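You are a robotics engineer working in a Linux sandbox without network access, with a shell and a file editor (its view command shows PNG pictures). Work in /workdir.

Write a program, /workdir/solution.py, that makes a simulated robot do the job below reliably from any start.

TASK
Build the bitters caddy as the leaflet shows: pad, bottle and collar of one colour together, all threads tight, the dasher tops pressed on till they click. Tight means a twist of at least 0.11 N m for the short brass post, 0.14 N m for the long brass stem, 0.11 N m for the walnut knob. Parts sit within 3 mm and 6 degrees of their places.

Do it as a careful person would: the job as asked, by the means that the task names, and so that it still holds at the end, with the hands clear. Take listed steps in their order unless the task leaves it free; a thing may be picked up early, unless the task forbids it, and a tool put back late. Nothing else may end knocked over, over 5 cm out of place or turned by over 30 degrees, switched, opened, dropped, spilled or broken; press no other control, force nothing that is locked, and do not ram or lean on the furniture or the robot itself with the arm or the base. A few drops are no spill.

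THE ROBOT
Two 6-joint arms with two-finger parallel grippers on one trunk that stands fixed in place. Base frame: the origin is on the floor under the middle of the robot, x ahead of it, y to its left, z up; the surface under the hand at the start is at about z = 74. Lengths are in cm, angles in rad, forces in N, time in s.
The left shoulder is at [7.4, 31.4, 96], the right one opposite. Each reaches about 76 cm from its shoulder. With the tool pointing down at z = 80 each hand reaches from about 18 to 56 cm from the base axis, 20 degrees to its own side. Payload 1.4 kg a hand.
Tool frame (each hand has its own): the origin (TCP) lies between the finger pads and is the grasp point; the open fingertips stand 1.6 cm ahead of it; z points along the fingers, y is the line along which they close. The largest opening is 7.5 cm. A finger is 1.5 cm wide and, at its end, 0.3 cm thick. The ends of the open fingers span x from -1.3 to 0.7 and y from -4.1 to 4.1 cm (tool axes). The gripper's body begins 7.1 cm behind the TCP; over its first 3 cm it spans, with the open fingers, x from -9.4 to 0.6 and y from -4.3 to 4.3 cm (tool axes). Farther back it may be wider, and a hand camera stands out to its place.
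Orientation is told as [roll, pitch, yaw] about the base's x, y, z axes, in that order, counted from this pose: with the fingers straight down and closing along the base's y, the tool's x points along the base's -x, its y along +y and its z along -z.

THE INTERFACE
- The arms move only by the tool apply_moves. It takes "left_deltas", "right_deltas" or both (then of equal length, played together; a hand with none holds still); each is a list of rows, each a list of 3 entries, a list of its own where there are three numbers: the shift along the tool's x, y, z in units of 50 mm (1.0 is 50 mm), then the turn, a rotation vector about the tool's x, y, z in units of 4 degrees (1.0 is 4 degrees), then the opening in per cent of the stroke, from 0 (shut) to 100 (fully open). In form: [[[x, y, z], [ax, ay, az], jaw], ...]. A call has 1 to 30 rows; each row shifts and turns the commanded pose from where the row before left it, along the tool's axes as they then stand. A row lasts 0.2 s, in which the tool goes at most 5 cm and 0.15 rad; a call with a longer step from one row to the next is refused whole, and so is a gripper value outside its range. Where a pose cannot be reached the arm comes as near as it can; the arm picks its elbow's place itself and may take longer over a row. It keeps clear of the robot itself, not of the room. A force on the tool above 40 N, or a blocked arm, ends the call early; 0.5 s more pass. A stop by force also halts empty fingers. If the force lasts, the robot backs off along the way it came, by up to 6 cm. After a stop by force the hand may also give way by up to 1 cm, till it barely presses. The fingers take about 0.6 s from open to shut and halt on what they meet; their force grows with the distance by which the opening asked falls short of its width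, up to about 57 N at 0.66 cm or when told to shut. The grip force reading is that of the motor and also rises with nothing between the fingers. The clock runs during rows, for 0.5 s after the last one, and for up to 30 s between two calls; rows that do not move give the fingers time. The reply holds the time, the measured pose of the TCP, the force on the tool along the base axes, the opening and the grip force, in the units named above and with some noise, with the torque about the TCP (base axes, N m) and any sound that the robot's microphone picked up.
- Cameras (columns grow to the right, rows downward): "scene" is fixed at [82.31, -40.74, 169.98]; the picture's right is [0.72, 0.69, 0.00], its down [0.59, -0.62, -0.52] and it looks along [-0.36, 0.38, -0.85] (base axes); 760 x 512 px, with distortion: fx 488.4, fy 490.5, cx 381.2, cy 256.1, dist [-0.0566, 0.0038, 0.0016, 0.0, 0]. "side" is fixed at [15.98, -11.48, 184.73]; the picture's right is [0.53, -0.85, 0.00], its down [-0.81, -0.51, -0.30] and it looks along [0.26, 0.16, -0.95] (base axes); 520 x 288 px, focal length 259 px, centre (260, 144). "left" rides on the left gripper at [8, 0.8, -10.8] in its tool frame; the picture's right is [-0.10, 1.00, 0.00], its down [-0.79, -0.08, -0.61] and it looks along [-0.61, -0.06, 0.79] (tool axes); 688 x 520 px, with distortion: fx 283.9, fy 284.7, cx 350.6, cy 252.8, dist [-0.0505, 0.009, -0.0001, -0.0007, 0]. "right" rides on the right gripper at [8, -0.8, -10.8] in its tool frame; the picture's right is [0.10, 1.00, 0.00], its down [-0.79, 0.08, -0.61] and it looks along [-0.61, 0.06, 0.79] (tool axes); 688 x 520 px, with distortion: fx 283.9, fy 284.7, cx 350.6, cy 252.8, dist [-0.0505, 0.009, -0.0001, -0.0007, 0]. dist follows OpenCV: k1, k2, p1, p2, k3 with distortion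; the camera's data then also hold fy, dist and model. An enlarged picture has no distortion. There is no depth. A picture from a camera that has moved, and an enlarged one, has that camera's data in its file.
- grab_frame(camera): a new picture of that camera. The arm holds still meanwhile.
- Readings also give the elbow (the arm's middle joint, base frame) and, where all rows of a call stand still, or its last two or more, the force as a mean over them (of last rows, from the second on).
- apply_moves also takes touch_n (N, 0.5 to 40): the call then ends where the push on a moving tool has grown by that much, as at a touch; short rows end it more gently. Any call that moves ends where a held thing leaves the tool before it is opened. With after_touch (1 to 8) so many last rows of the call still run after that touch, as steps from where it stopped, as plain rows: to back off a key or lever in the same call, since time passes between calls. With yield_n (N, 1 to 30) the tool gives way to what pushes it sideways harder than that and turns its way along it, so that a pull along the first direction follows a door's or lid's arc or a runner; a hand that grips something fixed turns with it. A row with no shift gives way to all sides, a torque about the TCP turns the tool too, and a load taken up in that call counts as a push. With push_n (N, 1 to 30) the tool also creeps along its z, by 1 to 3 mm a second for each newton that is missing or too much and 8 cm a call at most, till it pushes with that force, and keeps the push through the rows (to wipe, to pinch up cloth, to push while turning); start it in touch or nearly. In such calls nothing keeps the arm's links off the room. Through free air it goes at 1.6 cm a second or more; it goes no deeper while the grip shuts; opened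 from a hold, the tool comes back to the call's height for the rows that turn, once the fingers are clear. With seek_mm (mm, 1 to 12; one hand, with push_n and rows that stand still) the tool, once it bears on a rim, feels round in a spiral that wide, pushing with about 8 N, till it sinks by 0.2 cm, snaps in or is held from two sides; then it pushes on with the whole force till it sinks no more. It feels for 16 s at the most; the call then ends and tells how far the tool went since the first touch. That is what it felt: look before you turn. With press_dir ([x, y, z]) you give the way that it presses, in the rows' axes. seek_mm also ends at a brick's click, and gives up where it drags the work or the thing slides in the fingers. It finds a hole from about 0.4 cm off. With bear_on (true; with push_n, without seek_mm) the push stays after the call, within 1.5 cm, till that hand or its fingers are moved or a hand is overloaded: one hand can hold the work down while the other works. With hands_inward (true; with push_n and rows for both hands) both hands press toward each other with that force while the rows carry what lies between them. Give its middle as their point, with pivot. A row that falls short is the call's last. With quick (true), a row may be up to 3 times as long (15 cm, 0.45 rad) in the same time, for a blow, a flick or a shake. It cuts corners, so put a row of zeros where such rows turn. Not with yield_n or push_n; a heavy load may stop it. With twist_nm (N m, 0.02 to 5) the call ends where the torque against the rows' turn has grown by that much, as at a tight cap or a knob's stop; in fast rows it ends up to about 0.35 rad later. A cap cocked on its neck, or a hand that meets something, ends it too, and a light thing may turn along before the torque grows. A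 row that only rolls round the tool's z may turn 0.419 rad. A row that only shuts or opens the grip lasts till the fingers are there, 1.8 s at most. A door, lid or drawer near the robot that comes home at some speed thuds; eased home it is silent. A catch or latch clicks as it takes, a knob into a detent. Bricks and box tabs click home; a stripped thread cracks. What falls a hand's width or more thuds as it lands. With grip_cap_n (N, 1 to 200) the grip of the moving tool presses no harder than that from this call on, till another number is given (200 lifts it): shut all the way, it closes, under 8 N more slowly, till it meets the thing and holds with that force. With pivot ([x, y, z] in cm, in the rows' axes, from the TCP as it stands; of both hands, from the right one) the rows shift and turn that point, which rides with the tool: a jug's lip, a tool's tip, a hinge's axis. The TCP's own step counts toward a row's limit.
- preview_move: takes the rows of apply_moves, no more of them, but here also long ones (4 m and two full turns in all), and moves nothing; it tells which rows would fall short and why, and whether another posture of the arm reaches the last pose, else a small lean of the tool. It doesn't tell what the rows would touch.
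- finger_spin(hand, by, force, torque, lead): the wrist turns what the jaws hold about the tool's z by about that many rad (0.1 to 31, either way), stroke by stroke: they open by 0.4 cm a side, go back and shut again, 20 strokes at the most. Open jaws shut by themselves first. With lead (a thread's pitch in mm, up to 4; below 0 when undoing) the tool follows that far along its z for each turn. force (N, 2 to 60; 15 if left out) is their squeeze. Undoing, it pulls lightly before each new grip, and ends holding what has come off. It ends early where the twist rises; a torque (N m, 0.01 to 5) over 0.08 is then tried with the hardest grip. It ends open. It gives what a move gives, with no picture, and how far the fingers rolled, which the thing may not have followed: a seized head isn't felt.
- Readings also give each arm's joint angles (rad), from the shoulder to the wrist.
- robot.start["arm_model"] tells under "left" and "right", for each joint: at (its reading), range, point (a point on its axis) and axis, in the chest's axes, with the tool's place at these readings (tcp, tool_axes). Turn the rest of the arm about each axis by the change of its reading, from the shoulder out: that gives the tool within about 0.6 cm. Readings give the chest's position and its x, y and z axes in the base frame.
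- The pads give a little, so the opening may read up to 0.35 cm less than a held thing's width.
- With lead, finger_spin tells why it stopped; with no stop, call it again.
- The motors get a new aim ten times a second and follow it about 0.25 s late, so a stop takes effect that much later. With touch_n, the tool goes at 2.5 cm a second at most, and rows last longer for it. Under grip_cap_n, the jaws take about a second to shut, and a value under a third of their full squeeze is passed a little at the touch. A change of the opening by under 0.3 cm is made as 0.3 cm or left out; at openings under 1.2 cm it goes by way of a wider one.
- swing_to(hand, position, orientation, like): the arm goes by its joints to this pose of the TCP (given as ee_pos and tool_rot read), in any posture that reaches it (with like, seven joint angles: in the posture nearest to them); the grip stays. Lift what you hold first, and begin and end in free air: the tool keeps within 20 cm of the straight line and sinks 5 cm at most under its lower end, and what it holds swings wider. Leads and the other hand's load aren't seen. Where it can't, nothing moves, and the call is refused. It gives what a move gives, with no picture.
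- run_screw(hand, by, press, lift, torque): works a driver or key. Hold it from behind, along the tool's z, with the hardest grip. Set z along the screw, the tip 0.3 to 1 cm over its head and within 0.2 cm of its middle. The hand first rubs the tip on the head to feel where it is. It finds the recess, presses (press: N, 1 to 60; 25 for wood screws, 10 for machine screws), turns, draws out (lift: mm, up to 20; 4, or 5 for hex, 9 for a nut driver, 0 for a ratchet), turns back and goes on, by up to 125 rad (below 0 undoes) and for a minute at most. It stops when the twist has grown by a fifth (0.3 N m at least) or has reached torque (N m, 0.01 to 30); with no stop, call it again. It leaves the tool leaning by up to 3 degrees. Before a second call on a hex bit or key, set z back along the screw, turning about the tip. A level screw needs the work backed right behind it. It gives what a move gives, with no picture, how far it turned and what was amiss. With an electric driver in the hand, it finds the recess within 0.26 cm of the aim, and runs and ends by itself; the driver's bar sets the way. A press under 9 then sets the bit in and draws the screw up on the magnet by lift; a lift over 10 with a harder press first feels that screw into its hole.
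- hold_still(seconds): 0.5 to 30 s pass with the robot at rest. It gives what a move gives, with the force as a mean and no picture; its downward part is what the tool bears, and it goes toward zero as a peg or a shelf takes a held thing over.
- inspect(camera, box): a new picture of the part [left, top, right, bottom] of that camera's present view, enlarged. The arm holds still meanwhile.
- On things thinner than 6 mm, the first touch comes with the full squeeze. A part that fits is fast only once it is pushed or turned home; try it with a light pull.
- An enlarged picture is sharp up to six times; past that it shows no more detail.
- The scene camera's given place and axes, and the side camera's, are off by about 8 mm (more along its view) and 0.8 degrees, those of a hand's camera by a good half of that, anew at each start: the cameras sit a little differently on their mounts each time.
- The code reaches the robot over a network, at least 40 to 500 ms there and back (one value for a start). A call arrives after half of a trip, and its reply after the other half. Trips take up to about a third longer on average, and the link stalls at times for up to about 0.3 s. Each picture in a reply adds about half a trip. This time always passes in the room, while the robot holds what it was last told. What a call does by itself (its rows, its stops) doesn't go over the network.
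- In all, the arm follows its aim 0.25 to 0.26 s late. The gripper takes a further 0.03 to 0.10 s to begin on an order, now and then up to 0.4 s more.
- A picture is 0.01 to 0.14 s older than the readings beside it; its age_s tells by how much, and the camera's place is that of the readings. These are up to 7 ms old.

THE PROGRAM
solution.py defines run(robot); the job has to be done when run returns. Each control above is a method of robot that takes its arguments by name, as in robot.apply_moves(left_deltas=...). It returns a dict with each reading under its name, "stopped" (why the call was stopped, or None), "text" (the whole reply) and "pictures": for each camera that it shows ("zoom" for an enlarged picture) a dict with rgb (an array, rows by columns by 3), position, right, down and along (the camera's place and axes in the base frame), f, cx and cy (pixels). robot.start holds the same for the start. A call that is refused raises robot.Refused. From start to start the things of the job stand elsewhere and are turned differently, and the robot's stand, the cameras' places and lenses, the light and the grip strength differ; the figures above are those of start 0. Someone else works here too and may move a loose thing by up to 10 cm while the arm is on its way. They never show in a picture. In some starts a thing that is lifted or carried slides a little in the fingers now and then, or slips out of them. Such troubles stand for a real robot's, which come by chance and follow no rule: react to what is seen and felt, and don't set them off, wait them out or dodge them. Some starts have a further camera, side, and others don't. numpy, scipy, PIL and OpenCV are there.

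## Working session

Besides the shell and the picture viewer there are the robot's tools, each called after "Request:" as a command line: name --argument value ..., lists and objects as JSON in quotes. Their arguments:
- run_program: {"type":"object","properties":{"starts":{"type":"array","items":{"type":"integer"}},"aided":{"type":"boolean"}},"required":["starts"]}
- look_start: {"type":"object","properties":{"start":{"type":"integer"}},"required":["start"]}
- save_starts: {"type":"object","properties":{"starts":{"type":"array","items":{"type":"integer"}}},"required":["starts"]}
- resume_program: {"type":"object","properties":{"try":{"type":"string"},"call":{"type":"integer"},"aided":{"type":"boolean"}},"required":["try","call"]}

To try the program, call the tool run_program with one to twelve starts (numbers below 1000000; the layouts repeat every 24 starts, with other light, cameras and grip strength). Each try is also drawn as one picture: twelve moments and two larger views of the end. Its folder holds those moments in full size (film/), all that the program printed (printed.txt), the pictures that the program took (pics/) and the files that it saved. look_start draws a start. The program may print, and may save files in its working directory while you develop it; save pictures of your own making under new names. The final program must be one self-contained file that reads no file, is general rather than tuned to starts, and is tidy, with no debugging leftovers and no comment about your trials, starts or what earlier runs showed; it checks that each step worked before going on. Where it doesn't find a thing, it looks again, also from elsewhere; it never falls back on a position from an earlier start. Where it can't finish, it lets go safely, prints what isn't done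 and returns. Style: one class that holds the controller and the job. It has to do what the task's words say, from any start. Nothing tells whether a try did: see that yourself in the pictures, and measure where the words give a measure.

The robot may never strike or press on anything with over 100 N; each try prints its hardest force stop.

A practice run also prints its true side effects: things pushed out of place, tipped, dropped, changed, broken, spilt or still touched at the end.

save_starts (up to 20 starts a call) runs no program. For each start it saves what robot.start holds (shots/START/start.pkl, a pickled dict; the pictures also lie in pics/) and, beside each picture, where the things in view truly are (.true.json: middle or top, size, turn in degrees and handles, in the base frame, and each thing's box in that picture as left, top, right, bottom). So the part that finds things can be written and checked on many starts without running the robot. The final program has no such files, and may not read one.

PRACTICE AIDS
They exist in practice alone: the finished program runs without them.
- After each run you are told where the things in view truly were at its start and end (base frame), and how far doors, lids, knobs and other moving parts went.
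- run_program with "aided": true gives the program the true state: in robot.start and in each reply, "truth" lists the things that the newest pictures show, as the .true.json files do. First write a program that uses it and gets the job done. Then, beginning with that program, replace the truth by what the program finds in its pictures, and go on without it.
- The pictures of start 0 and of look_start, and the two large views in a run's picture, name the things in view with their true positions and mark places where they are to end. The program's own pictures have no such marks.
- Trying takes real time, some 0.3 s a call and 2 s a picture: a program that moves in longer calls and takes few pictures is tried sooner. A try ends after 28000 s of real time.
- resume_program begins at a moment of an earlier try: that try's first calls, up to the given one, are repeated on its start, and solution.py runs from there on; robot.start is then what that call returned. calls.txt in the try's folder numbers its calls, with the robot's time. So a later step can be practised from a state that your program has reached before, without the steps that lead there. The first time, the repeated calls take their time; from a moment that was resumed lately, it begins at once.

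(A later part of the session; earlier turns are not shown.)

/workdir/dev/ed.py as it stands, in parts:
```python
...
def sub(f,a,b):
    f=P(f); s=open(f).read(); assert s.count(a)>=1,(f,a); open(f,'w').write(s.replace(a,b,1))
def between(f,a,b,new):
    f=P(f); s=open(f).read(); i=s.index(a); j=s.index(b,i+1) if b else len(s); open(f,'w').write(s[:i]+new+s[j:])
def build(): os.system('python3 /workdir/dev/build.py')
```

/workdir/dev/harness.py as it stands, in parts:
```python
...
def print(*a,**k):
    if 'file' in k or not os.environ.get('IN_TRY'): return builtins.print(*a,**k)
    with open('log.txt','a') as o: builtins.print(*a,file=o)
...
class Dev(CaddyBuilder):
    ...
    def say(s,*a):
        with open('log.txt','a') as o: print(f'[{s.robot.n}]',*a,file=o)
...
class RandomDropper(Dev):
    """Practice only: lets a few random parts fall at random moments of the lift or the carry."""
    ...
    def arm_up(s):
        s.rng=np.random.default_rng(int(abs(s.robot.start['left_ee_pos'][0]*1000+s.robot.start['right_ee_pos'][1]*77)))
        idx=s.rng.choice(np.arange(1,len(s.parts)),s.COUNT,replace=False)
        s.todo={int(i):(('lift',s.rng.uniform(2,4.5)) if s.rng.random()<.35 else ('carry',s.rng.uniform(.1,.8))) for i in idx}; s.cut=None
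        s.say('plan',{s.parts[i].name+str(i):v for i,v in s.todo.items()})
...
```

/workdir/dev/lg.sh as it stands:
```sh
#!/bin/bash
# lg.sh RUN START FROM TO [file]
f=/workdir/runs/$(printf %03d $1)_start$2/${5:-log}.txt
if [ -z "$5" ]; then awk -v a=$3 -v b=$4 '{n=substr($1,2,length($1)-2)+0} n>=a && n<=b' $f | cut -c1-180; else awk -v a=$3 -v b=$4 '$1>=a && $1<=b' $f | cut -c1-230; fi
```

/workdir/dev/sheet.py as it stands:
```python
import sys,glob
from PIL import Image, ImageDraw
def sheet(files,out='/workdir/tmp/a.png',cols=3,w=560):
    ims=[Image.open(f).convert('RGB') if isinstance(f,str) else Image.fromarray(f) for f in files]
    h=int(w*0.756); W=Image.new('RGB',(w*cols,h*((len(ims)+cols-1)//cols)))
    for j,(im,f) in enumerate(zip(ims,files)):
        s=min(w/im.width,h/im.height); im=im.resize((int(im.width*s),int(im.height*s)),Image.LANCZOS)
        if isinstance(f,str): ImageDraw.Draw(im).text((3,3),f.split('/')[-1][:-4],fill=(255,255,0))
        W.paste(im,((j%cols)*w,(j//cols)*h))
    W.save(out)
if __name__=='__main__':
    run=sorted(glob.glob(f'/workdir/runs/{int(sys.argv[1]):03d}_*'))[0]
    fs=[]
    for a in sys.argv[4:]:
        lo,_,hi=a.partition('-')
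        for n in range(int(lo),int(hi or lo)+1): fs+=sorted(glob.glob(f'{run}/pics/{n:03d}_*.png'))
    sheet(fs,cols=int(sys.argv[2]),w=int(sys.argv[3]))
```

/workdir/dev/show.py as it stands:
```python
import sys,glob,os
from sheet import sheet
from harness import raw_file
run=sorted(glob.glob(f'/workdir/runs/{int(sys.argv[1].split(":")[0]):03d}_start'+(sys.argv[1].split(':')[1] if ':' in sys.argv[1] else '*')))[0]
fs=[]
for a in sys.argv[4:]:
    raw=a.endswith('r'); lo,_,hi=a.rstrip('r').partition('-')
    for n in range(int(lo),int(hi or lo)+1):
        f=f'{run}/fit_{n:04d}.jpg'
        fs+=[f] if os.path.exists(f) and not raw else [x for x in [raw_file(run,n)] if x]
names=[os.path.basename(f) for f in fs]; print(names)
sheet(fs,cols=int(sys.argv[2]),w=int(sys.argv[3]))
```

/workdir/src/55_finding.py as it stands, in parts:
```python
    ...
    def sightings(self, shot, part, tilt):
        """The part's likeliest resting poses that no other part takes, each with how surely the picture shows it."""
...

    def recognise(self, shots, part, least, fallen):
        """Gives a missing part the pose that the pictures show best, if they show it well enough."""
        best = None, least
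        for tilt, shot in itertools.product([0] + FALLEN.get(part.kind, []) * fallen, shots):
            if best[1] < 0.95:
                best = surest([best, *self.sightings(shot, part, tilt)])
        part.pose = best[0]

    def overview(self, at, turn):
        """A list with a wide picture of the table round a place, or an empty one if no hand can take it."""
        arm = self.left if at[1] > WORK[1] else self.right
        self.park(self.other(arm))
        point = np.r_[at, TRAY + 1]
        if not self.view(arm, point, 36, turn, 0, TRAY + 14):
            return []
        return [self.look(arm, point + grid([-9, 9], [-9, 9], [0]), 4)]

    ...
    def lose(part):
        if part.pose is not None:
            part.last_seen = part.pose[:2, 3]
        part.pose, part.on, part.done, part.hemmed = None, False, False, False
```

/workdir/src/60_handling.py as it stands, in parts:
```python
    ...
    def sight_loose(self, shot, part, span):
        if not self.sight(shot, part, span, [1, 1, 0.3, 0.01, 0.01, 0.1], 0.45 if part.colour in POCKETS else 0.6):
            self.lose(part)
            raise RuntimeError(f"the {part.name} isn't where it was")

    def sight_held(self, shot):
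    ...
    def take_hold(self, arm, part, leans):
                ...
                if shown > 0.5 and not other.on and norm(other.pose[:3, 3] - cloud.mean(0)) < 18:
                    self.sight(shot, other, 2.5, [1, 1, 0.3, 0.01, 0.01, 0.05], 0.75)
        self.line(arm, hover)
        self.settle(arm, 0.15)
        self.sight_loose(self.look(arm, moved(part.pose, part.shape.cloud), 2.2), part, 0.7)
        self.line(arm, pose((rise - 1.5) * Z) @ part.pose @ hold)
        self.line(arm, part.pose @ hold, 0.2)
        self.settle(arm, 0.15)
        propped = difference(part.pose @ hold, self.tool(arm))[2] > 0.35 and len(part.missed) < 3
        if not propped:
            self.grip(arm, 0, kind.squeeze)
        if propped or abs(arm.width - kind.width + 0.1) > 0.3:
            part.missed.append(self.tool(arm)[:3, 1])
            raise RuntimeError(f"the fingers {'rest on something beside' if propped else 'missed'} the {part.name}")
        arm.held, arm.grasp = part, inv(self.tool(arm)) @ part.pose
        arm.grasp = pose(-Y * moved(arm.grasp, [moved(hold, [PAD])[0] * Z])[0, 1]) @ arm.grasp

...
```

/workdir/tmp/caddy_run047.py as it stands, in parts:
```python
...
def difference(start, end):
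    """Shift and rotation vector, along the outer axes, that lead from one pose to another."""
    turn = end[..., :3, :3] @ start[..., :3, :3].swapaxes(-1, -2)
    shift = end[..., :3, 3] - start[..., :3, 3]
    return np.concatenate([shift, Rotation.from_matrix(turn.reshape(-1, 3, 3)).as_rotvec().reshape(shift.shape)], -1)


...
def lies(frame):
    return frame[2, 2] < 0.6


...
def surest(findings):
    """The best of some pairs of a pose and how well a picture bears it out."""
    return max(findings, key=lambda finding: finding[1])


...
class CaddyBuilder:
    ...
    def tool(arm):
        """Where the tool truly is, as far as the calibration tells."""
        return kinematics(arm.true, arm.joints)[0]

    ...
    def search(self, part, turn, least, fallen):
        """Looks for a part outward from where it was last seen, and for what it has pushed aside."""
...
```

```bash
cd /workdir; cat > tmp/t22.py <<'EOF'
import glob,re
for f in sorted(glob.glob('/workdir/runs/0*/log.txt')):
    L=open(f).read().split('\n'); name=''
    for i,l in enumerate(L):
        m=re.match(r'\[(\d+)\] install (.*)',l)
        if m: name=m[2]
        m=re.match(r'\[(\d+)\] STOPPED.*held thing left',l)
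        if m:
            n=int(m[1]); T=[t for t in open(f.replace('log','trace')).read().split('\n') if t and int(t.split()[0]) in range(n-4,n+1)]
            P=[(t.split()[0],t.split()[3],re.search(r'\[(.*?)\]',t)[1]) for t in T]
            print(f.split('/')[3],name,l.split('(')[0][-8:],P[-3:])
EOF
python3 tmp/t22.py
```

```text
025_start82 knob  row 20  [('948', '14', '31.81, 0.1, 91.08'), ('949', '2', '31.85, 0.11, 91.1'), ('950', '21', '33.01, 1.87, 90.91')]
030_start96 knob n row 4  [('968', '14', '33.71, 0.5, 90.69'), ('969', '4', '33.9, 0.78, 90.73'), ('970', '4', '34.79, 2.33, 90.63')]
030_start96 knob n row 4  [('990', '14', '33.77, 0.56, 91.34'), ('991', '4', '33.93, 0.79, 91.37'), ('992', '4', '34.79, 2.25, 91.29')]
033_start129 knob n row 1  [('1004', '2', '32.78, -0.01, 91.08'), ('1005', '14', '32.93, 1.49, 90.85'), ('1006', '14', '33.04, 2.24, 90.83')]
036_start160 red bottle  row 10  [('284', '14', '61.41, 44.92, 84.08'), ('285', '2', '61.34, 44.86, 84.14'), ('286', '10', '61.41, 44.95, 88.43')]
036_start165 knob  row 14  [('991', '14', '32.88, 0.74, 90.62'), ('992', '2', '32.78, 0.61, 90.64'), ('993', '14', '32.86, 2.64, 90.66')]
036_start165 knob n row 1  [('1012', '2', '32.67, 0.71, 91.39'), ('1013', '14', '32.84, 2.18, 91.36'), ('1014', '14', '33.02, 2.97, 91.38')]
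036_start165 knob  row 14  [('1032', '14', '32.68, 0.62, 91.25'), ('1033', '2', '32.7, 0.66, 91.28'), ('1034', '14', '32.97, 3.04, 91.24')]
037_start100 brass post  row 13  [('179', '2', '31.56, 19.15, 75.51'), ('180', '12', '31.61, 19.2, 80.18'), ('182', '30', '29.94, 25.21, 79.73')]
037_start140 brass post  row 25  [('118', '2', '49.39, -25.45, 76.49'), ('119', '10', '49.16, -25.47, 80.43'), ('121', '30', '33.57, -17.72, 79.46')]
037_start140 red bottle n row 4  [('961', '14', '55.65, 40.83, 79.39'), ('962', '14', '55.7, 40.85, 79.35'), ('963', '11', '55.8, 40.68, 79.97')]
038_start113 orange bottle  row 12  [('519', '2', '48.75, 45.47, 77.63'), ('520', '10', '48.71, 45.41, 81.74'), ('522', '18', '37.41, 34.02, 81.89')]
039_start111 brass post  row 10  [('116', '14', '53.48, -38.35, 76.6'), ('117', '2', '53.41, -38.27, 76.68'), ('118', '10', '53.47, -38.23, 81.33')]
039_start111 red bottle n row 6  [('443', '14', '50.27, 46.44, 77.8'), ('444', '2', '50.27, 46.44, 77.8'), ('445', '10', '50.48, 46.46, 80.36')]
039_start140 brass stem n row 7  [('667', '14', '54.54, -40.46, 76.89'), ('668', '2', '54.45, -40.39, 76.9'), ('669', '10', '54.41, -40.42, 79.77')]
039_start140 brass stem n row 8  [('733', '14', '26.48, -34.23, 80.57'), ('734', '2', '26.48, -34.26, 80.57'), ('735', '12', '26.55, -34.24, 83.95')]
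039_start140 red collar  row 17  [('1019', '2', '50.33, 25.71, 76.83'), ('1020', '10', '49.94, 25.7, 79.85'), ('1021', '17', '32.43, -5.96, 91.62')]
045_start178 green bottle  row 10  [('257', '14', '61.0, 32.18, 84.91'), ('258', '2', '60.98, 32.17, 84.8'), ('259', '10', '60.91, 32.17, 89.46')]
045_start180 plate n row 9  [('413', '2', '58.13, -36.45, 77.03'), ('414', '10', '57.95, -36.48, 80.96'), ('415', '22', '53.36, -18.77, 86.89')]
046_start190 brass post  row 14  [('101', '10', '50.47, -40.47, 81.05'), ('103', '30', '32.62, -16.25, 82.12'), ('104', '14', '28.04, -12.76, 79.16')]
046_start191 brass post n row 6  [('119', '14', '31.78, -13.72, 76.08'), ('120', '2', '31.78, -13.7, 76.09'), ('121', '10', '32.11, -13.52, 78.93')]
047_start200 brass post n row 8  [('101', '2', '53.59, -40.17, 76.65'), ('102', '10', '53.3, -40.05, 80.25'), ('104', '30', '51.1, -33.88, 81.38')]
047_start204 green bottle n row 8  [('406', '14', '43.0, 15.12, 77.6'), ('407', '2', '42.91, 15.17, 77.66'), ('408', '10', '43.06, 15.09, 81.58')]
047_start205 green bottle n row 9  [('263', '14', '61.11, 32.36, 85.12'), ('264', '2', '61.09, 32.33, 85.08'), ('265', '10', '60.94, 32.35, 89.16')]
047_start207 orange bottle  row 10  [('350', '14', '60.95, 38.44, 85.23'), ('351', '2', '60.98, 38.48, 85.24'), ('352', '10', '60.98, 38.49, 89.45')]
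```

```bash
cd /workdir; cp -r src tmp/src_before_fixD; cat > tmp/e.py <<'EOF'
import sys; sys.path.insert(0,'/workdir/dev')
from ed import *
between('55_finding.py','    def recognise(','    def overview(','''    def recognise(self, shots, part, least, fallen, within=np.inf):
        """Gives a missing part the pose that the pictures show best, if they show it well enough."""
        best = None, least
        for tilt, shot in itertools.product([0] + FALLEN.get(part.kind, []) * fallen, shots):
            if best[1] < 0.95:
                best = surest([best, *(found for found in self.sightings(shot, part, tilt)
                                       if norm(found[0][:2, 3] - part.last_seen) < within)])
        part.pose = best[0]

''')
sub('60_handling.py','''            self.lose(part)
            raise RuntimeError(f"the {part.name} isn't where it was")''','''            self.lose(part)
            self.recognise([shot], part, 0.65, True, 3)  # from close by it may prove to rest another way up
            raise RuntimeError(f"the {part.name} isn't as it was seen")''')
sub('60_handling.py','''        propped = difference(part.pose @ hold, self.tool(arm))[2] > 0.35 and len(part.missed) < 3
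''','''        other_ways = len(part.missed) < (1 if lies(part.pose) else 3)
        propped = other_ways and difference(part.pose @ hold, self.tool(arm))[2] > 0.35
''')
build()
EOF
python3 tmp/e.py; dev/lg.sh 036 165 975 1060 | head -70
```

```text
awk: fatal: cannot open file `/workdir/runs/030_start165/log.txt' for reading: No such file or directory
```

```bash
cd /workdir; grep -B12 -A3 "rest on something beside the dasher" runs/047_start*/log.txt | grep -v "caddy\|recognise dasher None" | sed 's/runs.//; s/.log.txt//' | head -90
```

```text
047_start197-[669] PROBE near collar left heading -4 fk [-0.8  0.2 29.5]
047_start197-[671] PROBE wiggle0 collar left heading -4 fk [-3.5  0.5 15. ]
047_start197-[673] PROBE down collar left heading -4 fk [-1.1  0.1 -0.2]
047_start197-[677]     saw orange collar True 1.02 [-0.02  0.05  0.07  0.58  0.7  -0.11]
047_start197-[677]   confirm [  0.04   0.15   0.08   0.5    0.54 -74.72]
047_start197-[677] ===== orange collar done t=1475 cpu=75
047_start197-[677] install dasher
047_start197-[680]   hold [ 42.2 -24.   75.8] tilt 0 q [0.09 0.76 1.69 0.64 1.52 0.64]
047_start197-[683]     saw dasher True 1.0 [-0.49  0.15  0.32 -0.2   0.39  1.6 ]
047_start197-[683]   hold [ 41.7 -23.9  76.2] tilt 1 q [0.1  0.75 1.7  0.65 1.52 0.62]
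047_start197-[686]     saw dasher True 0.99 [ 0.   -0.06 -0.   -0.11  0.16 -0.62]
047_start197:[696] SETBACK the fingers rest on something beside the dasher
047_start197-[696] ===== before regain t=1525 cpu=76
047_start197-[697] install dasher
047_start197-[698]   hold [ 41.7 -23.9  76.2] tilt 1 q [ 0.24  0.75  1.69  0.66  1.52 -0.54]
047_start197-[702]     saw dasher True 1.03 [ 0.04  0.09  0.05 -0.29  0.19 -1.69]
047_start197-[702]     saw dasher False 0.55 [0. 0. 0. 0. 0. 0.]
047_start197-[702]   hold [ 41.7 -23.8  76.2] tilt 1 q [ 0.26  0.74  1.72  0.65  1.53 -0.75]
047_start197-[705]     saw dasher True 0.96 [-0.04 -0.05  0.02 -0.19  0.03 -1.28]
047_start197-[705]     saw dasher False 0.75 [0. 0. 0. 0. 0. 0.]
047_start197-[705]   hold [ 41.7 -23.8  76.2] tilt 1 q [ 0.26  0.74  1.72  0.66  1.53 -0.73]
047_start197-[708]     saw dasher True 1.04 [-0.04 -0.04  0.05 -0.12 -0.12 -1.03]
047_start197:[717] SETBACK the fingers rest on something beside the dasher
047_start197-[717] ===== before regain t=1577 cpu=78
047_start197-[718] install dasher
047_start197-[719]   hold [ 41.6 -23.8  76.3] tilt 1 q [ 0.3   0.65  1.88  0.58  1.53 -1.46]
047_start197-[723]     saw dasher True 1.13 [ 0.03 -0.   -0.05 -0.22 -0.19 -2.31]
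047_start197-[723]     saw dasher True 0.94 [-0.24  0.06 -0.1  -0.84 -0.07  0.55]
047_start197-[723]   hold [ 41.7 -23.8  76.2] tilt 1 q [ 0.3   0.66  1.88  0.58  1.54 -1.41]
047_start197-[727]     saw dasher True 1.11 [ 0.04 -0.06  0.04  0.01 -0.13 -1.88]
047_start197:[736] SETBACK the fingers rest on something beside the dasher
047_start197-[736] ===== before regain t=1626 cpu=79
047_start197-[737] install dasher
047_start197-[738]   hold [ 41.7 -23.9  76.3] tilt 1 q [0.17 0.77 1.65 0.69 1.54 0.06]
--
047_start207- [-0.83 -0.11  1.26  1.63 -1.42 -0.37  0.45 -0.08  0.16  0.05 -0.16  0.04 -0.   -0.01  0.04]]
047_start207-[1035] views [10, 7] rms [0.38 0.65 1.11 0.21 0.15 0.22] max [0.81 1.43 2.78 0.39 0.35 0.53] base [ 31.443   1.006  73.992   0.409  -0.273 136.498]
047_start207-[1060]   recognise knob [ 45.9 -38.9  74.   -0.4   0.2   0.8]
047_start207-[1060] ===== surveyed t=2219 cpu=161
047_start207-[1064]   recognise dasher [ 36.9  35.6  75.6 -43.7 117.7  23.3]
047_start207-[1066]     saw dasher True 0.81 [ 0.18 -0.18 -0.2  -0.11  0.15 -0.73]
047_start207-[1067]   hold [37.8 36.  76.1] tilt 4 q [-0.25  0.7   1.81  0.68  1.54  0.4 ]
047_start207-[1070]     saw dasher True 0.78 [-0.2  -0.17  0.19  0.23 -0.16  0.58]
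047_start207-[1070]   hold [37.6 35.8 76.3] tilt 4 q [-0.25  0.69  1.83  0.68  1.54  0.41]
047_start207-[1073]     saw dasher True 0.77 [ 0.06  0.02 -0.04  0.11 -0.02 -0.15]
047_start207:[1081] SETBACK the fingers rest on something beside the dasher
047_start207-[1081] ===== before regain t=2332 cpu=219
047_start207-[1082] install dasher
047_start207-[1083]   hold [37.6 35.8 76.3] tilt 4 q [-0.24  0.69  1.82  0.68  1.54  0.41]
047_start207-[1087]     saw dasher True 0.71 [-0.06 -0.01  0.09  0.19 -0.2   0.36]
047_start207-[1087]   hold [37.6 35.8 76.4] tilt 3 q [-0.24  0.68  1.83  0.67  1.54  0.42]
047_start207-[1090]     saw dasher True 0.71 [ 0.06  0.01 -0.21  0.23 -0.18 -2.42]
047_start207:[1100] SETBACK the fingers rest on something beside the dasher
047_start207-[1100] ===== before regain t=2380 cpu=220
047_start207-[1101] install dasher
047_start207-[1102]   hold [37.9 35.4 76. ] tilt 26 q [-0.03  0.89  1.55  0.96  1.93  0.36]
047_start207-[1106]     saw dasher True 0.68 [-0.09  0.19  0.25 -0.15  0.22  1.43]
047_start207-[1106]   hold [37.8 35.6 76.3] tilt 26 q [-0.04  0.89  1.54  0.98  1.92  0.38]
047_start207-[1110]     saw dasher True 0.74 [-0.04  0.04  0.03 -0.01 -0.03 -0.04]
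047_start207:[1120] SETBACK the fingers rest on something beside the dasher
047_start207-[1120] ===== before regain t=2433 cpu=221
047_start207-[1122] install dasher
047_start207-[1123]   hold [37.1 36.4 76.3] tilt 25 q [-0.47  0.59  2.11  0.32  1.14  0.47]
```

```bash
cd /workdir; dev/lg.sh 47 197 684 760 trace | cut -c1-190 | head -90; cd dev; python3 show.py 47:197 3 520 683 686 705 708 723 727
```

```text
684 apply r 2 t 1491.0 [42.74, -22.94, 80.67] [0.052, 0.007, -0.518] w 3.5 0.0 F [5.7, -0.5, -0.6] [0.01, -0.02, -0.06]
685 apply r 14 t 1494.4 [42.98, -22.84, 80.86] [0.059, -0.003, -0.52] w 3.5 0.1 F [1.4, 0.2, 1.1] [-0.03, 0.02, -0.01]
687 apply r 3 t 1495.8 [43.04, -22.89, 79.46] [0.061, -0.008, -0.532] w 3.5 0.2 F [0.6, -0.3, 1.8] [0.04, 0.07, 0.02]
688 apply r 7 t 1497.8 [43.11, -22.91, 76.8] [0.063, -0.009, -0.534] w 3.5 0.1 F [2.7, 1.0, 4.0] [-0.09, 0.14, 0.02]
689 apply r 14 t 1501.2 [43.13, -22.8, 76.83] [0.063, -0.004, -0.531] w 3.5 0.0 F [0.0, 0.0, 0.7] [-0.03, 0.03, 0.0]
690 apply r 14 t 1504.6 [43.14, -22.8, 76.79] [0.063, -0.004, -0.531] w 3.5 0.3 F [-0.1, -0.6, 2.1] [-0.05, 0.1, -0.01]
691 apply r 14 t 1508.0 [43.14, -22.81, 76.78] [0.061, -0.002, -0.529] w 3.5 0.0 F [0.4, -0.1, 4.5] [-0.15, 0.06, -0.04]
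692 apply r 14 t 1511.3 [43.14, -22.82, 76.81] [0.061, -0.002, -0.531] w 3.5 0.0 F [1.0, 0.0, 5.4] [-0.17, 0.14, -0.06]
693 apply r 14 t 1514.7 [43.11, -22.78, 76.78] [0.059, -0.004, -0.529] w 3.5 0.1 F [-2.4, -0.7, 5.4] [-0.12, 0.08, 0.03]
694 apply r 14 t 1518.1 [43.13, -22.82, 76.8] [0.061, -0.004, -0.525] w 3.5 0.1 F [-0.6, 0.0, 5.0] [-0.12, 0.06, 0.0]
695 apply r 14 t 1521.5 [43.14, -22.81, 76.77] [0.059, 0.0, -0.527] w 3.5 0.5 F [2.6, 0.0, 8.3] [-0.14, 0.2, 0.06]
696 apply r 14 t 1524.9 [43.12, -22.8, 76.76] [0.059, 0.0, -0.527] w 3.5 0.1 F [-1.0, -0.3, 7.1] [-0.14, 0.14, 0.02]
697 apply r 11 t 1527.7 [42.95, -22.82, 80.42] [0.052, 0.009, -0.527] w 3.5 0.1 F [-0.5, 0.5, -3.7] [0.06, -0.02, 0.01]
698 apply r 2 t 1528.7 [42.96, -22.82, 80.43] [0.052, 0.009, -0.527] w 3.5 0.0 F [-0.17, -0.11, -2.41] [0.06, -0.05, 0.03]
699 apply r 17 t 1533.0 [42.64, -22.67, 79.26] [0.019, -0.051, 0.779] w 3.5 0.1 F [1.0, -0.4, 1.6] [0.02, 0.05, -0.04]
700 apply r 14 t 1536.3 [42.67, -22.78, 79.38] [0.021, -0.045, 0.775] w 3.5 0.1 F [-0.7, 0.3, -0.6] [0.0, 0.0, 0.0]
701 apply r 14 t 1539.7 [42.59, -22.67, 80.24] [0.021, -0.054, 0.777] w 3.5 0.1 F [0.4, 0.2, -0.5] [0.02, 0.01, -0.03]
703 apply r 4 t 1541.7 [42.73, -22.54, 80.37] [0.009, -0.054, 1.009] w 3.5 0.0 F [4.2, 0.3, -1.8] [0.04, 0.0, -0.04]
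704 apply r 14 t 1545.1 [42.66, -22.64, 80.6] [0.011, -0.051, 1.009] w 3.5 0.0 F [-2.7, -0.2, -1.7] [0.02, -0.05, 0.01]
706 apply r 2 t 1546.6 [42.57, -22.65, 80.65] [0.014, -0.045, 0.989] w 3.5 0.0 F [-9.5, -2.1, 0.6] [0.08, -0.06, 0.06]
707 apply r 14 t 1550.0 [42.54, -22.66, 80.57] [0.012, -0.045, 0.988] w 3.5 0.1 F [-4.9, -1.7, -0.4] [0.0, -0.04, -0.02]
709 apply r 3 t 1551.4 [42.69, -22.68, 79.27] [0.007, -0.051, 0.968] w 3.5 0.1 F [-3.5, 0.8, 3.0] [0.03, 0.04, 0.01]
710 apply r 7 t 1553.4 [42.75, -22.61, 76.58] [0.005, -0.052, 0.967] w 3.5 0.2 F [-1.6, 0.0, 3.5] [0.05, 0.1, 0.03]
711 apply r 14 t 1556.8 [42.76, -22.51, 76.63] [0.006, -0.052, 0.972] w 3.5 0.0 F [-1.2, -0.6, 2.2] [0.02, -0.02, 0.0]
712 apply r 14 t 1560.2 [42.78, -22.55, 76.6] [0.005, -0.05, 0.968] w 3.5 0.1 F [0.4, 0.8, 3.1] [0.04, 0.13, -0.03]
713 apply r 14 t 1563.5 [42.78, -22.53, 76.58] [0.007, -0.049, 0.972] w 3.5 0.7 F [1.8, 0.1, 5.7] [0.06, 0.19, 0.02]
714 apply r 14 t 1566.9 [42.77, -22.58, 76.55] [0.005, -0.051, 0.974] w 3.5 0.0 F [-2.3, -0.8, 5.1] [0.07, 0.06, 0.01]
715 apply r 14 t 1570.3 [42.75, -22.56, 76.54] [0.005, -0.051, 0.971] w 3.5 0.1 F [-1.6, 1.1, 5.6] [0.07, 0.09, 0.01]
716 apply r 14 t 1573.7 [42.76, -22.58, 76.54] [0.005, -0.051, 0.969] w 3.5 0.4 F [2.0, -0.4, 7.3] [0.03, 0.21, 0.0]
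717 apply r 14 t 1577.1 [42.75, -22.6, 76.52] [0.005, -0.049, 0.969] w 3.5 0.4 F [-1.2, 0.3, 7.2] [0.01, 0.15, 0.02]
718 apply r 11 t 1579.8 [42.57, -22.64, 80.27] [0.014, -0.039, 0.969] w 3.5 0.0 F [-0.5, -0.8, -2.2] [-0.01, -0.07, 0.01]
719 apply r 2 t 1580.8 [42.59, -22.65, 80.28] [0.014, -0.039, 0.969] w 3.5 0.0 F [-0.34, 0.09, -2.87] [0.03, -0.05, 0.01]
720 apply r 11 t 1583.9 [42.32, -22.75, 79.57] [-0.014, -0.045, 1.751] w 3.5 0.1 F [5.2, 1.0, -1.1] [-0.02, 0.03, -0.07]
721 apply r 14 t 1587.3 [42.47, -22.73, 79.71] [-0.016, -0.043, 1.754] w 3.5 0.0 F [-0.4, 0.4, 0.1] [-0.03, 0.02, -0.01]
722 apply r 14 t 1590.7 [42.46, -22.75, 80.51] [-0.021, -0.042, 1.754] w 3.5 0.2 F [-0.8, 0.3, 0.4] [-0.03, -0.01, 0.0]
724 apply r 3 t 1592.5 [42.84, -22.55, 80.71] [-0.032, -0.042, 1.715] w 3.5 0.0 F [-4.9, -1.6, 0.5] [0.02, -0.02, 0.02]
725 apply r 14 t 1595.9 [42.44, -22.68, 80.54] [-0.021, -0.038, 1.716] w 3.5 0.1 F [-1.7, -0.1, -0.5] [0.01, -0.01, 0.0]
726 apply r 14 t 1599.3 [42.62, -22.64, 80.74] [-0.028, -0.042, 1.716] w 3.5 0.0 F [0.2, 1.5, 0.6] [-0.03, 0.01, 0.02]
728 apply r 3 t 1600.7 [42.54, -22.76, 79.31] [-0.026, -0.042, 1.682] w 3.5 0.0 F [1.2, 1.0, 2.6] [-0.01, 0.04, 0.03]
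729 apply r 7 t 1602.6 [42.58, -22.74, 76.61] [-0.026, -0.042, 1.681] w 3.5 0.3 F [0.7, 0.7, 5.2] [0.06, 0.15, -0.01]
730 apply r 14 t 1606.0 [42.63, -22.7, 76.66] [-0.024, -0.037, 1.685] w 3.5 0.2 F [2.4, 1.9, 2.7] [0.0, 0.2, -0.01]
731 apply r 14 t 1609.4 [42.63, -22.72, 76.62] [-0.024, -0.038, 1.677] w 3.5 0.3 F [1.2, 1.3, 3.5] [-0.08, 0.1, -0.03]
732 apply r 14 t 1612.8 [42.62, -22.7, 76.62] [-0.03, -0.038, 1.681] w 3.5 0.7 F [-2.5, -0.5, 4.4] [0.09, 0.13, -0.05]
733 apply r 14 t 1616.2 [42.67, -22.71, 76.59] [-0.028, -0.04, 1.681] w 3.5 1.2 F [1.1, 1.8, 6.4] [-0.04, 0.23, -0.01]
734 apply r 14 t 1619.5 [42.67, -22.71, 76.57] [-0.028, -0.038, 1.684] w 3.5 0.4 F [-2.8, 0.4, 7.1] [0.04, 0.08, 0.01]
735 apply r 14 t 1622.9 [42.68, -22.71, 76.58] [-0.031, -0.035, 1.684] w 3.5 0.2 F [-1.6, 0.6, 5.8] [0.04, 0.12, -0.02]
736 apply r 14 t 1626.3 [42.69, -22.72, 76.56] [-0.028, -0.039, 1.684] w 3.5 0.8 F [-2.4, 0.9, 7.1] [-0.04, 0.15, -0.03]
737 apply r 11 t 1629.1 [42.8, -22.77, 80.45] [-0.024, -0.038, 1.682] w 3.5 0.0 F [0.2, 0.8, -3.5] [-0.05, -0.03, -0.01]
738 apply r 2 t 1630.1 [42.81, -22.77, 80.46] [-0.024, -0.038, 1.682] w 3.5 0.1 F [-0.3, 0.29, -2.78] [-0.05, -0.01, -0.01]
739 apply r 20 t 1635.0 [43.17, -22.78, 79.87] [0.038, -0.035, 0.112] w 3.5 0.0 F [-2.4, 0.3, 1.2] [-0.01, 0.01, 0.04]
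740 apply r 14 t 1638.4 [42.96, -22.76, 79.6] [0.042, -0.032, 0.115] w 3.5 0.0 F [-1.8, 0.0, -0.8] [0.02, -0.07, 0.03]
741 apply r 14 t 1641.8 [42.96, -22.68, 80.53] [0.038, -0.033, 0.108] w 3.5 0.0 F [-1.1, -0.6, -0.7] [0.0, -0.02, 0.05]
743 apply r 3 t 1643.5 [42.86, -22.7, 80.66] [0.042, -0.025, 0.066] w 3.5 0.1 F [-5.0, 0.2, 0.3] [-0.06, -0.01, 0.03]
744 apply r 14 t 1646.9 [42.82, -22.68, 80.68] [0.044, -0.023, 0.064] w 3.5 0.1 F [-2.7, -0.9, -1.0] [0.02, 0.02, 0.03]
746 apply r 3 t 1648.3 [42.9, -22.77, 79.43] [0.047, -0.029, 0.026] w 3.5 0.1 F [-3.9, -0.7, 3.0] [-0.07, 0.05, 0.08]
747 apply r 7 t 1650.2 [43.0, -22.84, 76.4] [0.047, -0.029, 0.023] w 3.5 0.2 F [-0.1, 0.0, 1.6] [-0.05, 0.02, 0.0]
748 apply r 14 t 1653.6 [42.97, -22.79, 76.26] [0.047, -0.024, 0.03] w 3.5 0.1 F [-1.6, -0.4, -0.3] [0.02, -0.04, 0.03]
749 apply r 2 t 1654.8 [42.96, -22.76, 76.26] [0.047, -0.024, 0.03] w 2.35 55.9 F [-2.9, -0.59, 0.3] [0.01, -0.03, 0.0]
750 apply r 10 t 1657.4 [42.83, -22.75, 80.71] [0.045, -0.021, 0.031] w 2.35 56.0 F [0.5, -0.1, -2.1] [0.0, -0.05, 0.0]
751 apply r 16 t 1661.5 [31.93, -5.83, 92.34] [0.033, -0.066, 1.283] w 2.35 56.3 F [2.7, 1.8, -1.0] [-0.06, -0.02, -0.05]
752 apply r 2 t 1662.7 [31.91, -5.87, 92.38] [0.033, -0.064, 1.283] w 3.13 0.0 F [1.44, 0.47, -2.1] [-0.01, -0.01, -0.06]
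753 apply r 4 t 1664.1 [31.84, -5.99, 94.83] [0.033, -0.063, 1.283] w 3.13 0.0 F [-1.2, -1.2, -3.8] [0.08, -0.06, -0.01]
754 apply r 2 t 1665.3 [31.82, -6.0, 94.85] [0.033, -0.063, 1.283] w 0.0 38.4 F [-0.34, -1.23, -2.6] [0.03, -0.03, -0.04]
755 apply r 2 t 1666.5 [31.83, -5.93, 95.06] [0.03, -0.07, 1.285] w 1.19 0.1 F [2.13, 1.02, -1.16] [0.0, -0.01, -0.05]
756 apply r 12 t 1669.5 [31.89, -5.94, 100.12] [0.03, -0.073, 1.288] w 1.19 0.2 F [-3.7, -4.2, -2.8] [0.03, -0.07, -0.04]
757 swing r 0 t 1670.2 [31.94, -5.95, 100.15] [0.028, -0.075, 1.286] w 1.19 0.1 F [-0.7, -0.4, -0.7] [0.02, -0.01, 0.01]
758 apply r 25 t 1675.8 [25.43, -42.11, 100.07] [0.044, -0.049, -0.63] w 1.19 0.0 F [4.6, -2.5, 3.1] [0.0, 0.08, 0.04]
759 apply r 17 t 1679.9 [28.07, -8.94, 99.51] [0.063, -0.169, 0.675] w 1.19 0.1 F [1.6, 1.7, 1.2] [-0.06, 0.06, 0.02]
['fit_0683.jpg', 'fit_0686.jpg', 'fit_0705.jpg', 'fit_0708.jpg', 'fit_0723.jpg', 'fit_0727.jpg']
```

View /workdir/tmp/a.png

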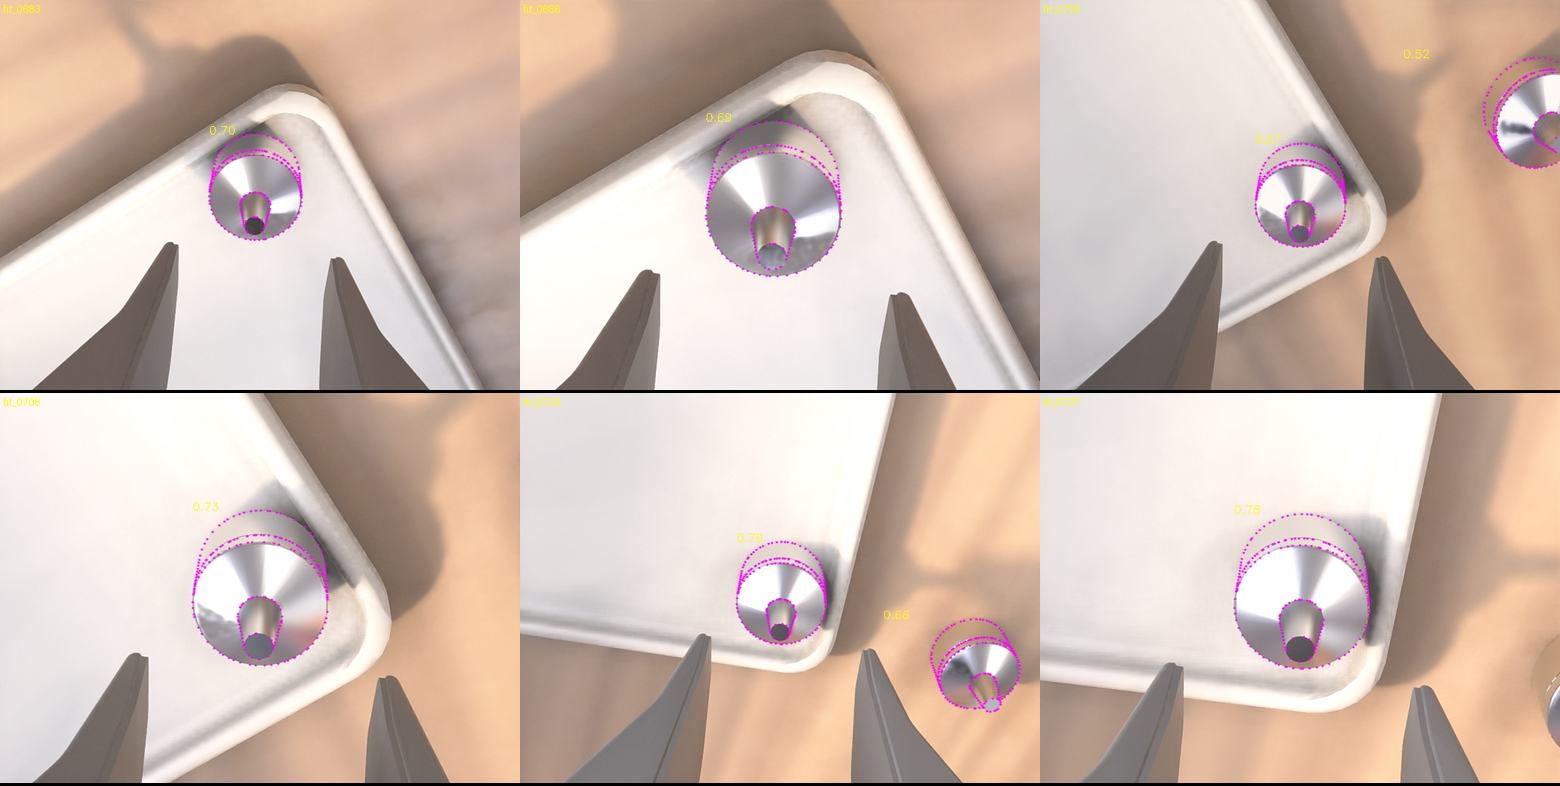

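```bash
cd /workdir; dev/lg.sh 36 165 975 1075 | cut -c1-170 | head -70; grep -c "" runs/04[5-7]*/log.txt | head -0; grep -h "PROBE.*knob" runs/04[5-7]*/log.txt | awk '{print $3}' | sort | uniq -c
```

```text
[982]   stroke 12 1.05 0.1
[983]   stroke 12 2.1 0.14
[984]   stroke 12 3.15 0.25
[985]   stroke 12 3.35 0.17
[993] STOPPED stopped in row 14 (right hand): the held thing left the tool; the commanded pose is now the measured one
[993] SETBACK stopped in row 14 (right hand): the held thing left the tool; the commanded pose is now the measured one
[993] ===== before regain t=2413 cpu=101
[995] install knob
[1000]     caddy True 0.44 [-0.04  0.02 -0.    0.03 -0.05  0.07]
[1003]   stroke 0 1.05 0.07
[1004]   stroke 0 2.1 0.04
[1005]   stroke 0 3.15 0.08
[1013]   stroke 1 1.05 0.07
[1014] STOPPED stopped in row 1 (right hand): the held thing left the tool; the commanded pose is now the measured one
[1014] SETBACK stopped in row 1 (right hand): the held thing left the tool; the commanded pose is now the measured one
[1014] ===== before regain t=2467 cpu=102
[1016] install knob
[1021]     caddy True 0.43 [ 0.04 -0.05 -0.03 -0.05 -0.03 -0.13]
[1024]   stroke 0 1.05 0.06
[1025]   stroke 0 2.1 0.04
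[1026]   stroke 0 3.15 0.06
[1034] STOPPED stopped in row 14 (right hand): the held thing left the tool; the commanded pose is now the measured one
[1034] SETBACK stopped in row 14 (right hand): the held thing left the tool; the commanded pose is now the measured one
[1034] ===== before regain t=2520 cpu=103
[1036] install knob
[1041]     caddy True 0.44 [ 0.03  0.09  0.05  0.12 -0.04 -0.04]
[1044]   stroke 0 1.05 0.11
[1045]   stroke 0 2.1 0.06
[1046]   stroke 0 3.15 0.09
[1054]   stroke 1 1.05 0.32
[1055]   stroke 1 1.25 0.36
[1059]     caddy True 0.43 [ 0.04  0.02 -0.   -0.15 -0.22 -0.21]
[1059]     saw knob True 0.87 [ 0.06 -0.02 -0.09 -0.54  0.78 -0.16]
[1059]   confirm [-0.03  0.05 -0.09 -0.17 -0.93 -0.15]
[1059] ===== knob done t=2579 cpu=105
[1059] ===== before regain t=2579 cpu=105
     32 down
     32 near
     32 pulled
     32 turned
     32 wiggle0
     32 wiggle1.2
```

```bash
cd /workdir; cat > tmp/dropper.py <<'EOF'
import sys; sys.path.insert(0,'/workdir/dev')
from harness import *
def run(robot):
    d=RandomDropper(robot); d.COUNT=1; d.arm_up()
    for i in d.rng.choice([12,13,14,15],2,replace=False): d.todo[int(i)]=('lift',d.rng.uniform(3,4.5)) if d.rng.random()<.5 else ('carry',d.rng.uniform(.1,.5))
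    d.say('plan',d.todo)
    try: d.build()
    except Exception: d.say(traceback.format_exc()); print(traceback.format_exc()[-300:])
EOF
cp tmp/dropper.py solution.py; cp dev/caddy.py tmp/caddy_run048.py; python3 dev/final.py tmp/final_try.py
```

```text
kw never read maxsize; kw never read borderMode; kw never read initial; kw never read grip_cap_n; kw never read rgb; kw never read keepdims; kw never read keepdims; kw never read position; kw never read orientation; kw never read like; kw never read default; kw never read rgb; kw never read keepdims; kw never read f_scale; kw never read x_scale; kw never read max_nfev; kw never read keepdims; 1350 lines
```

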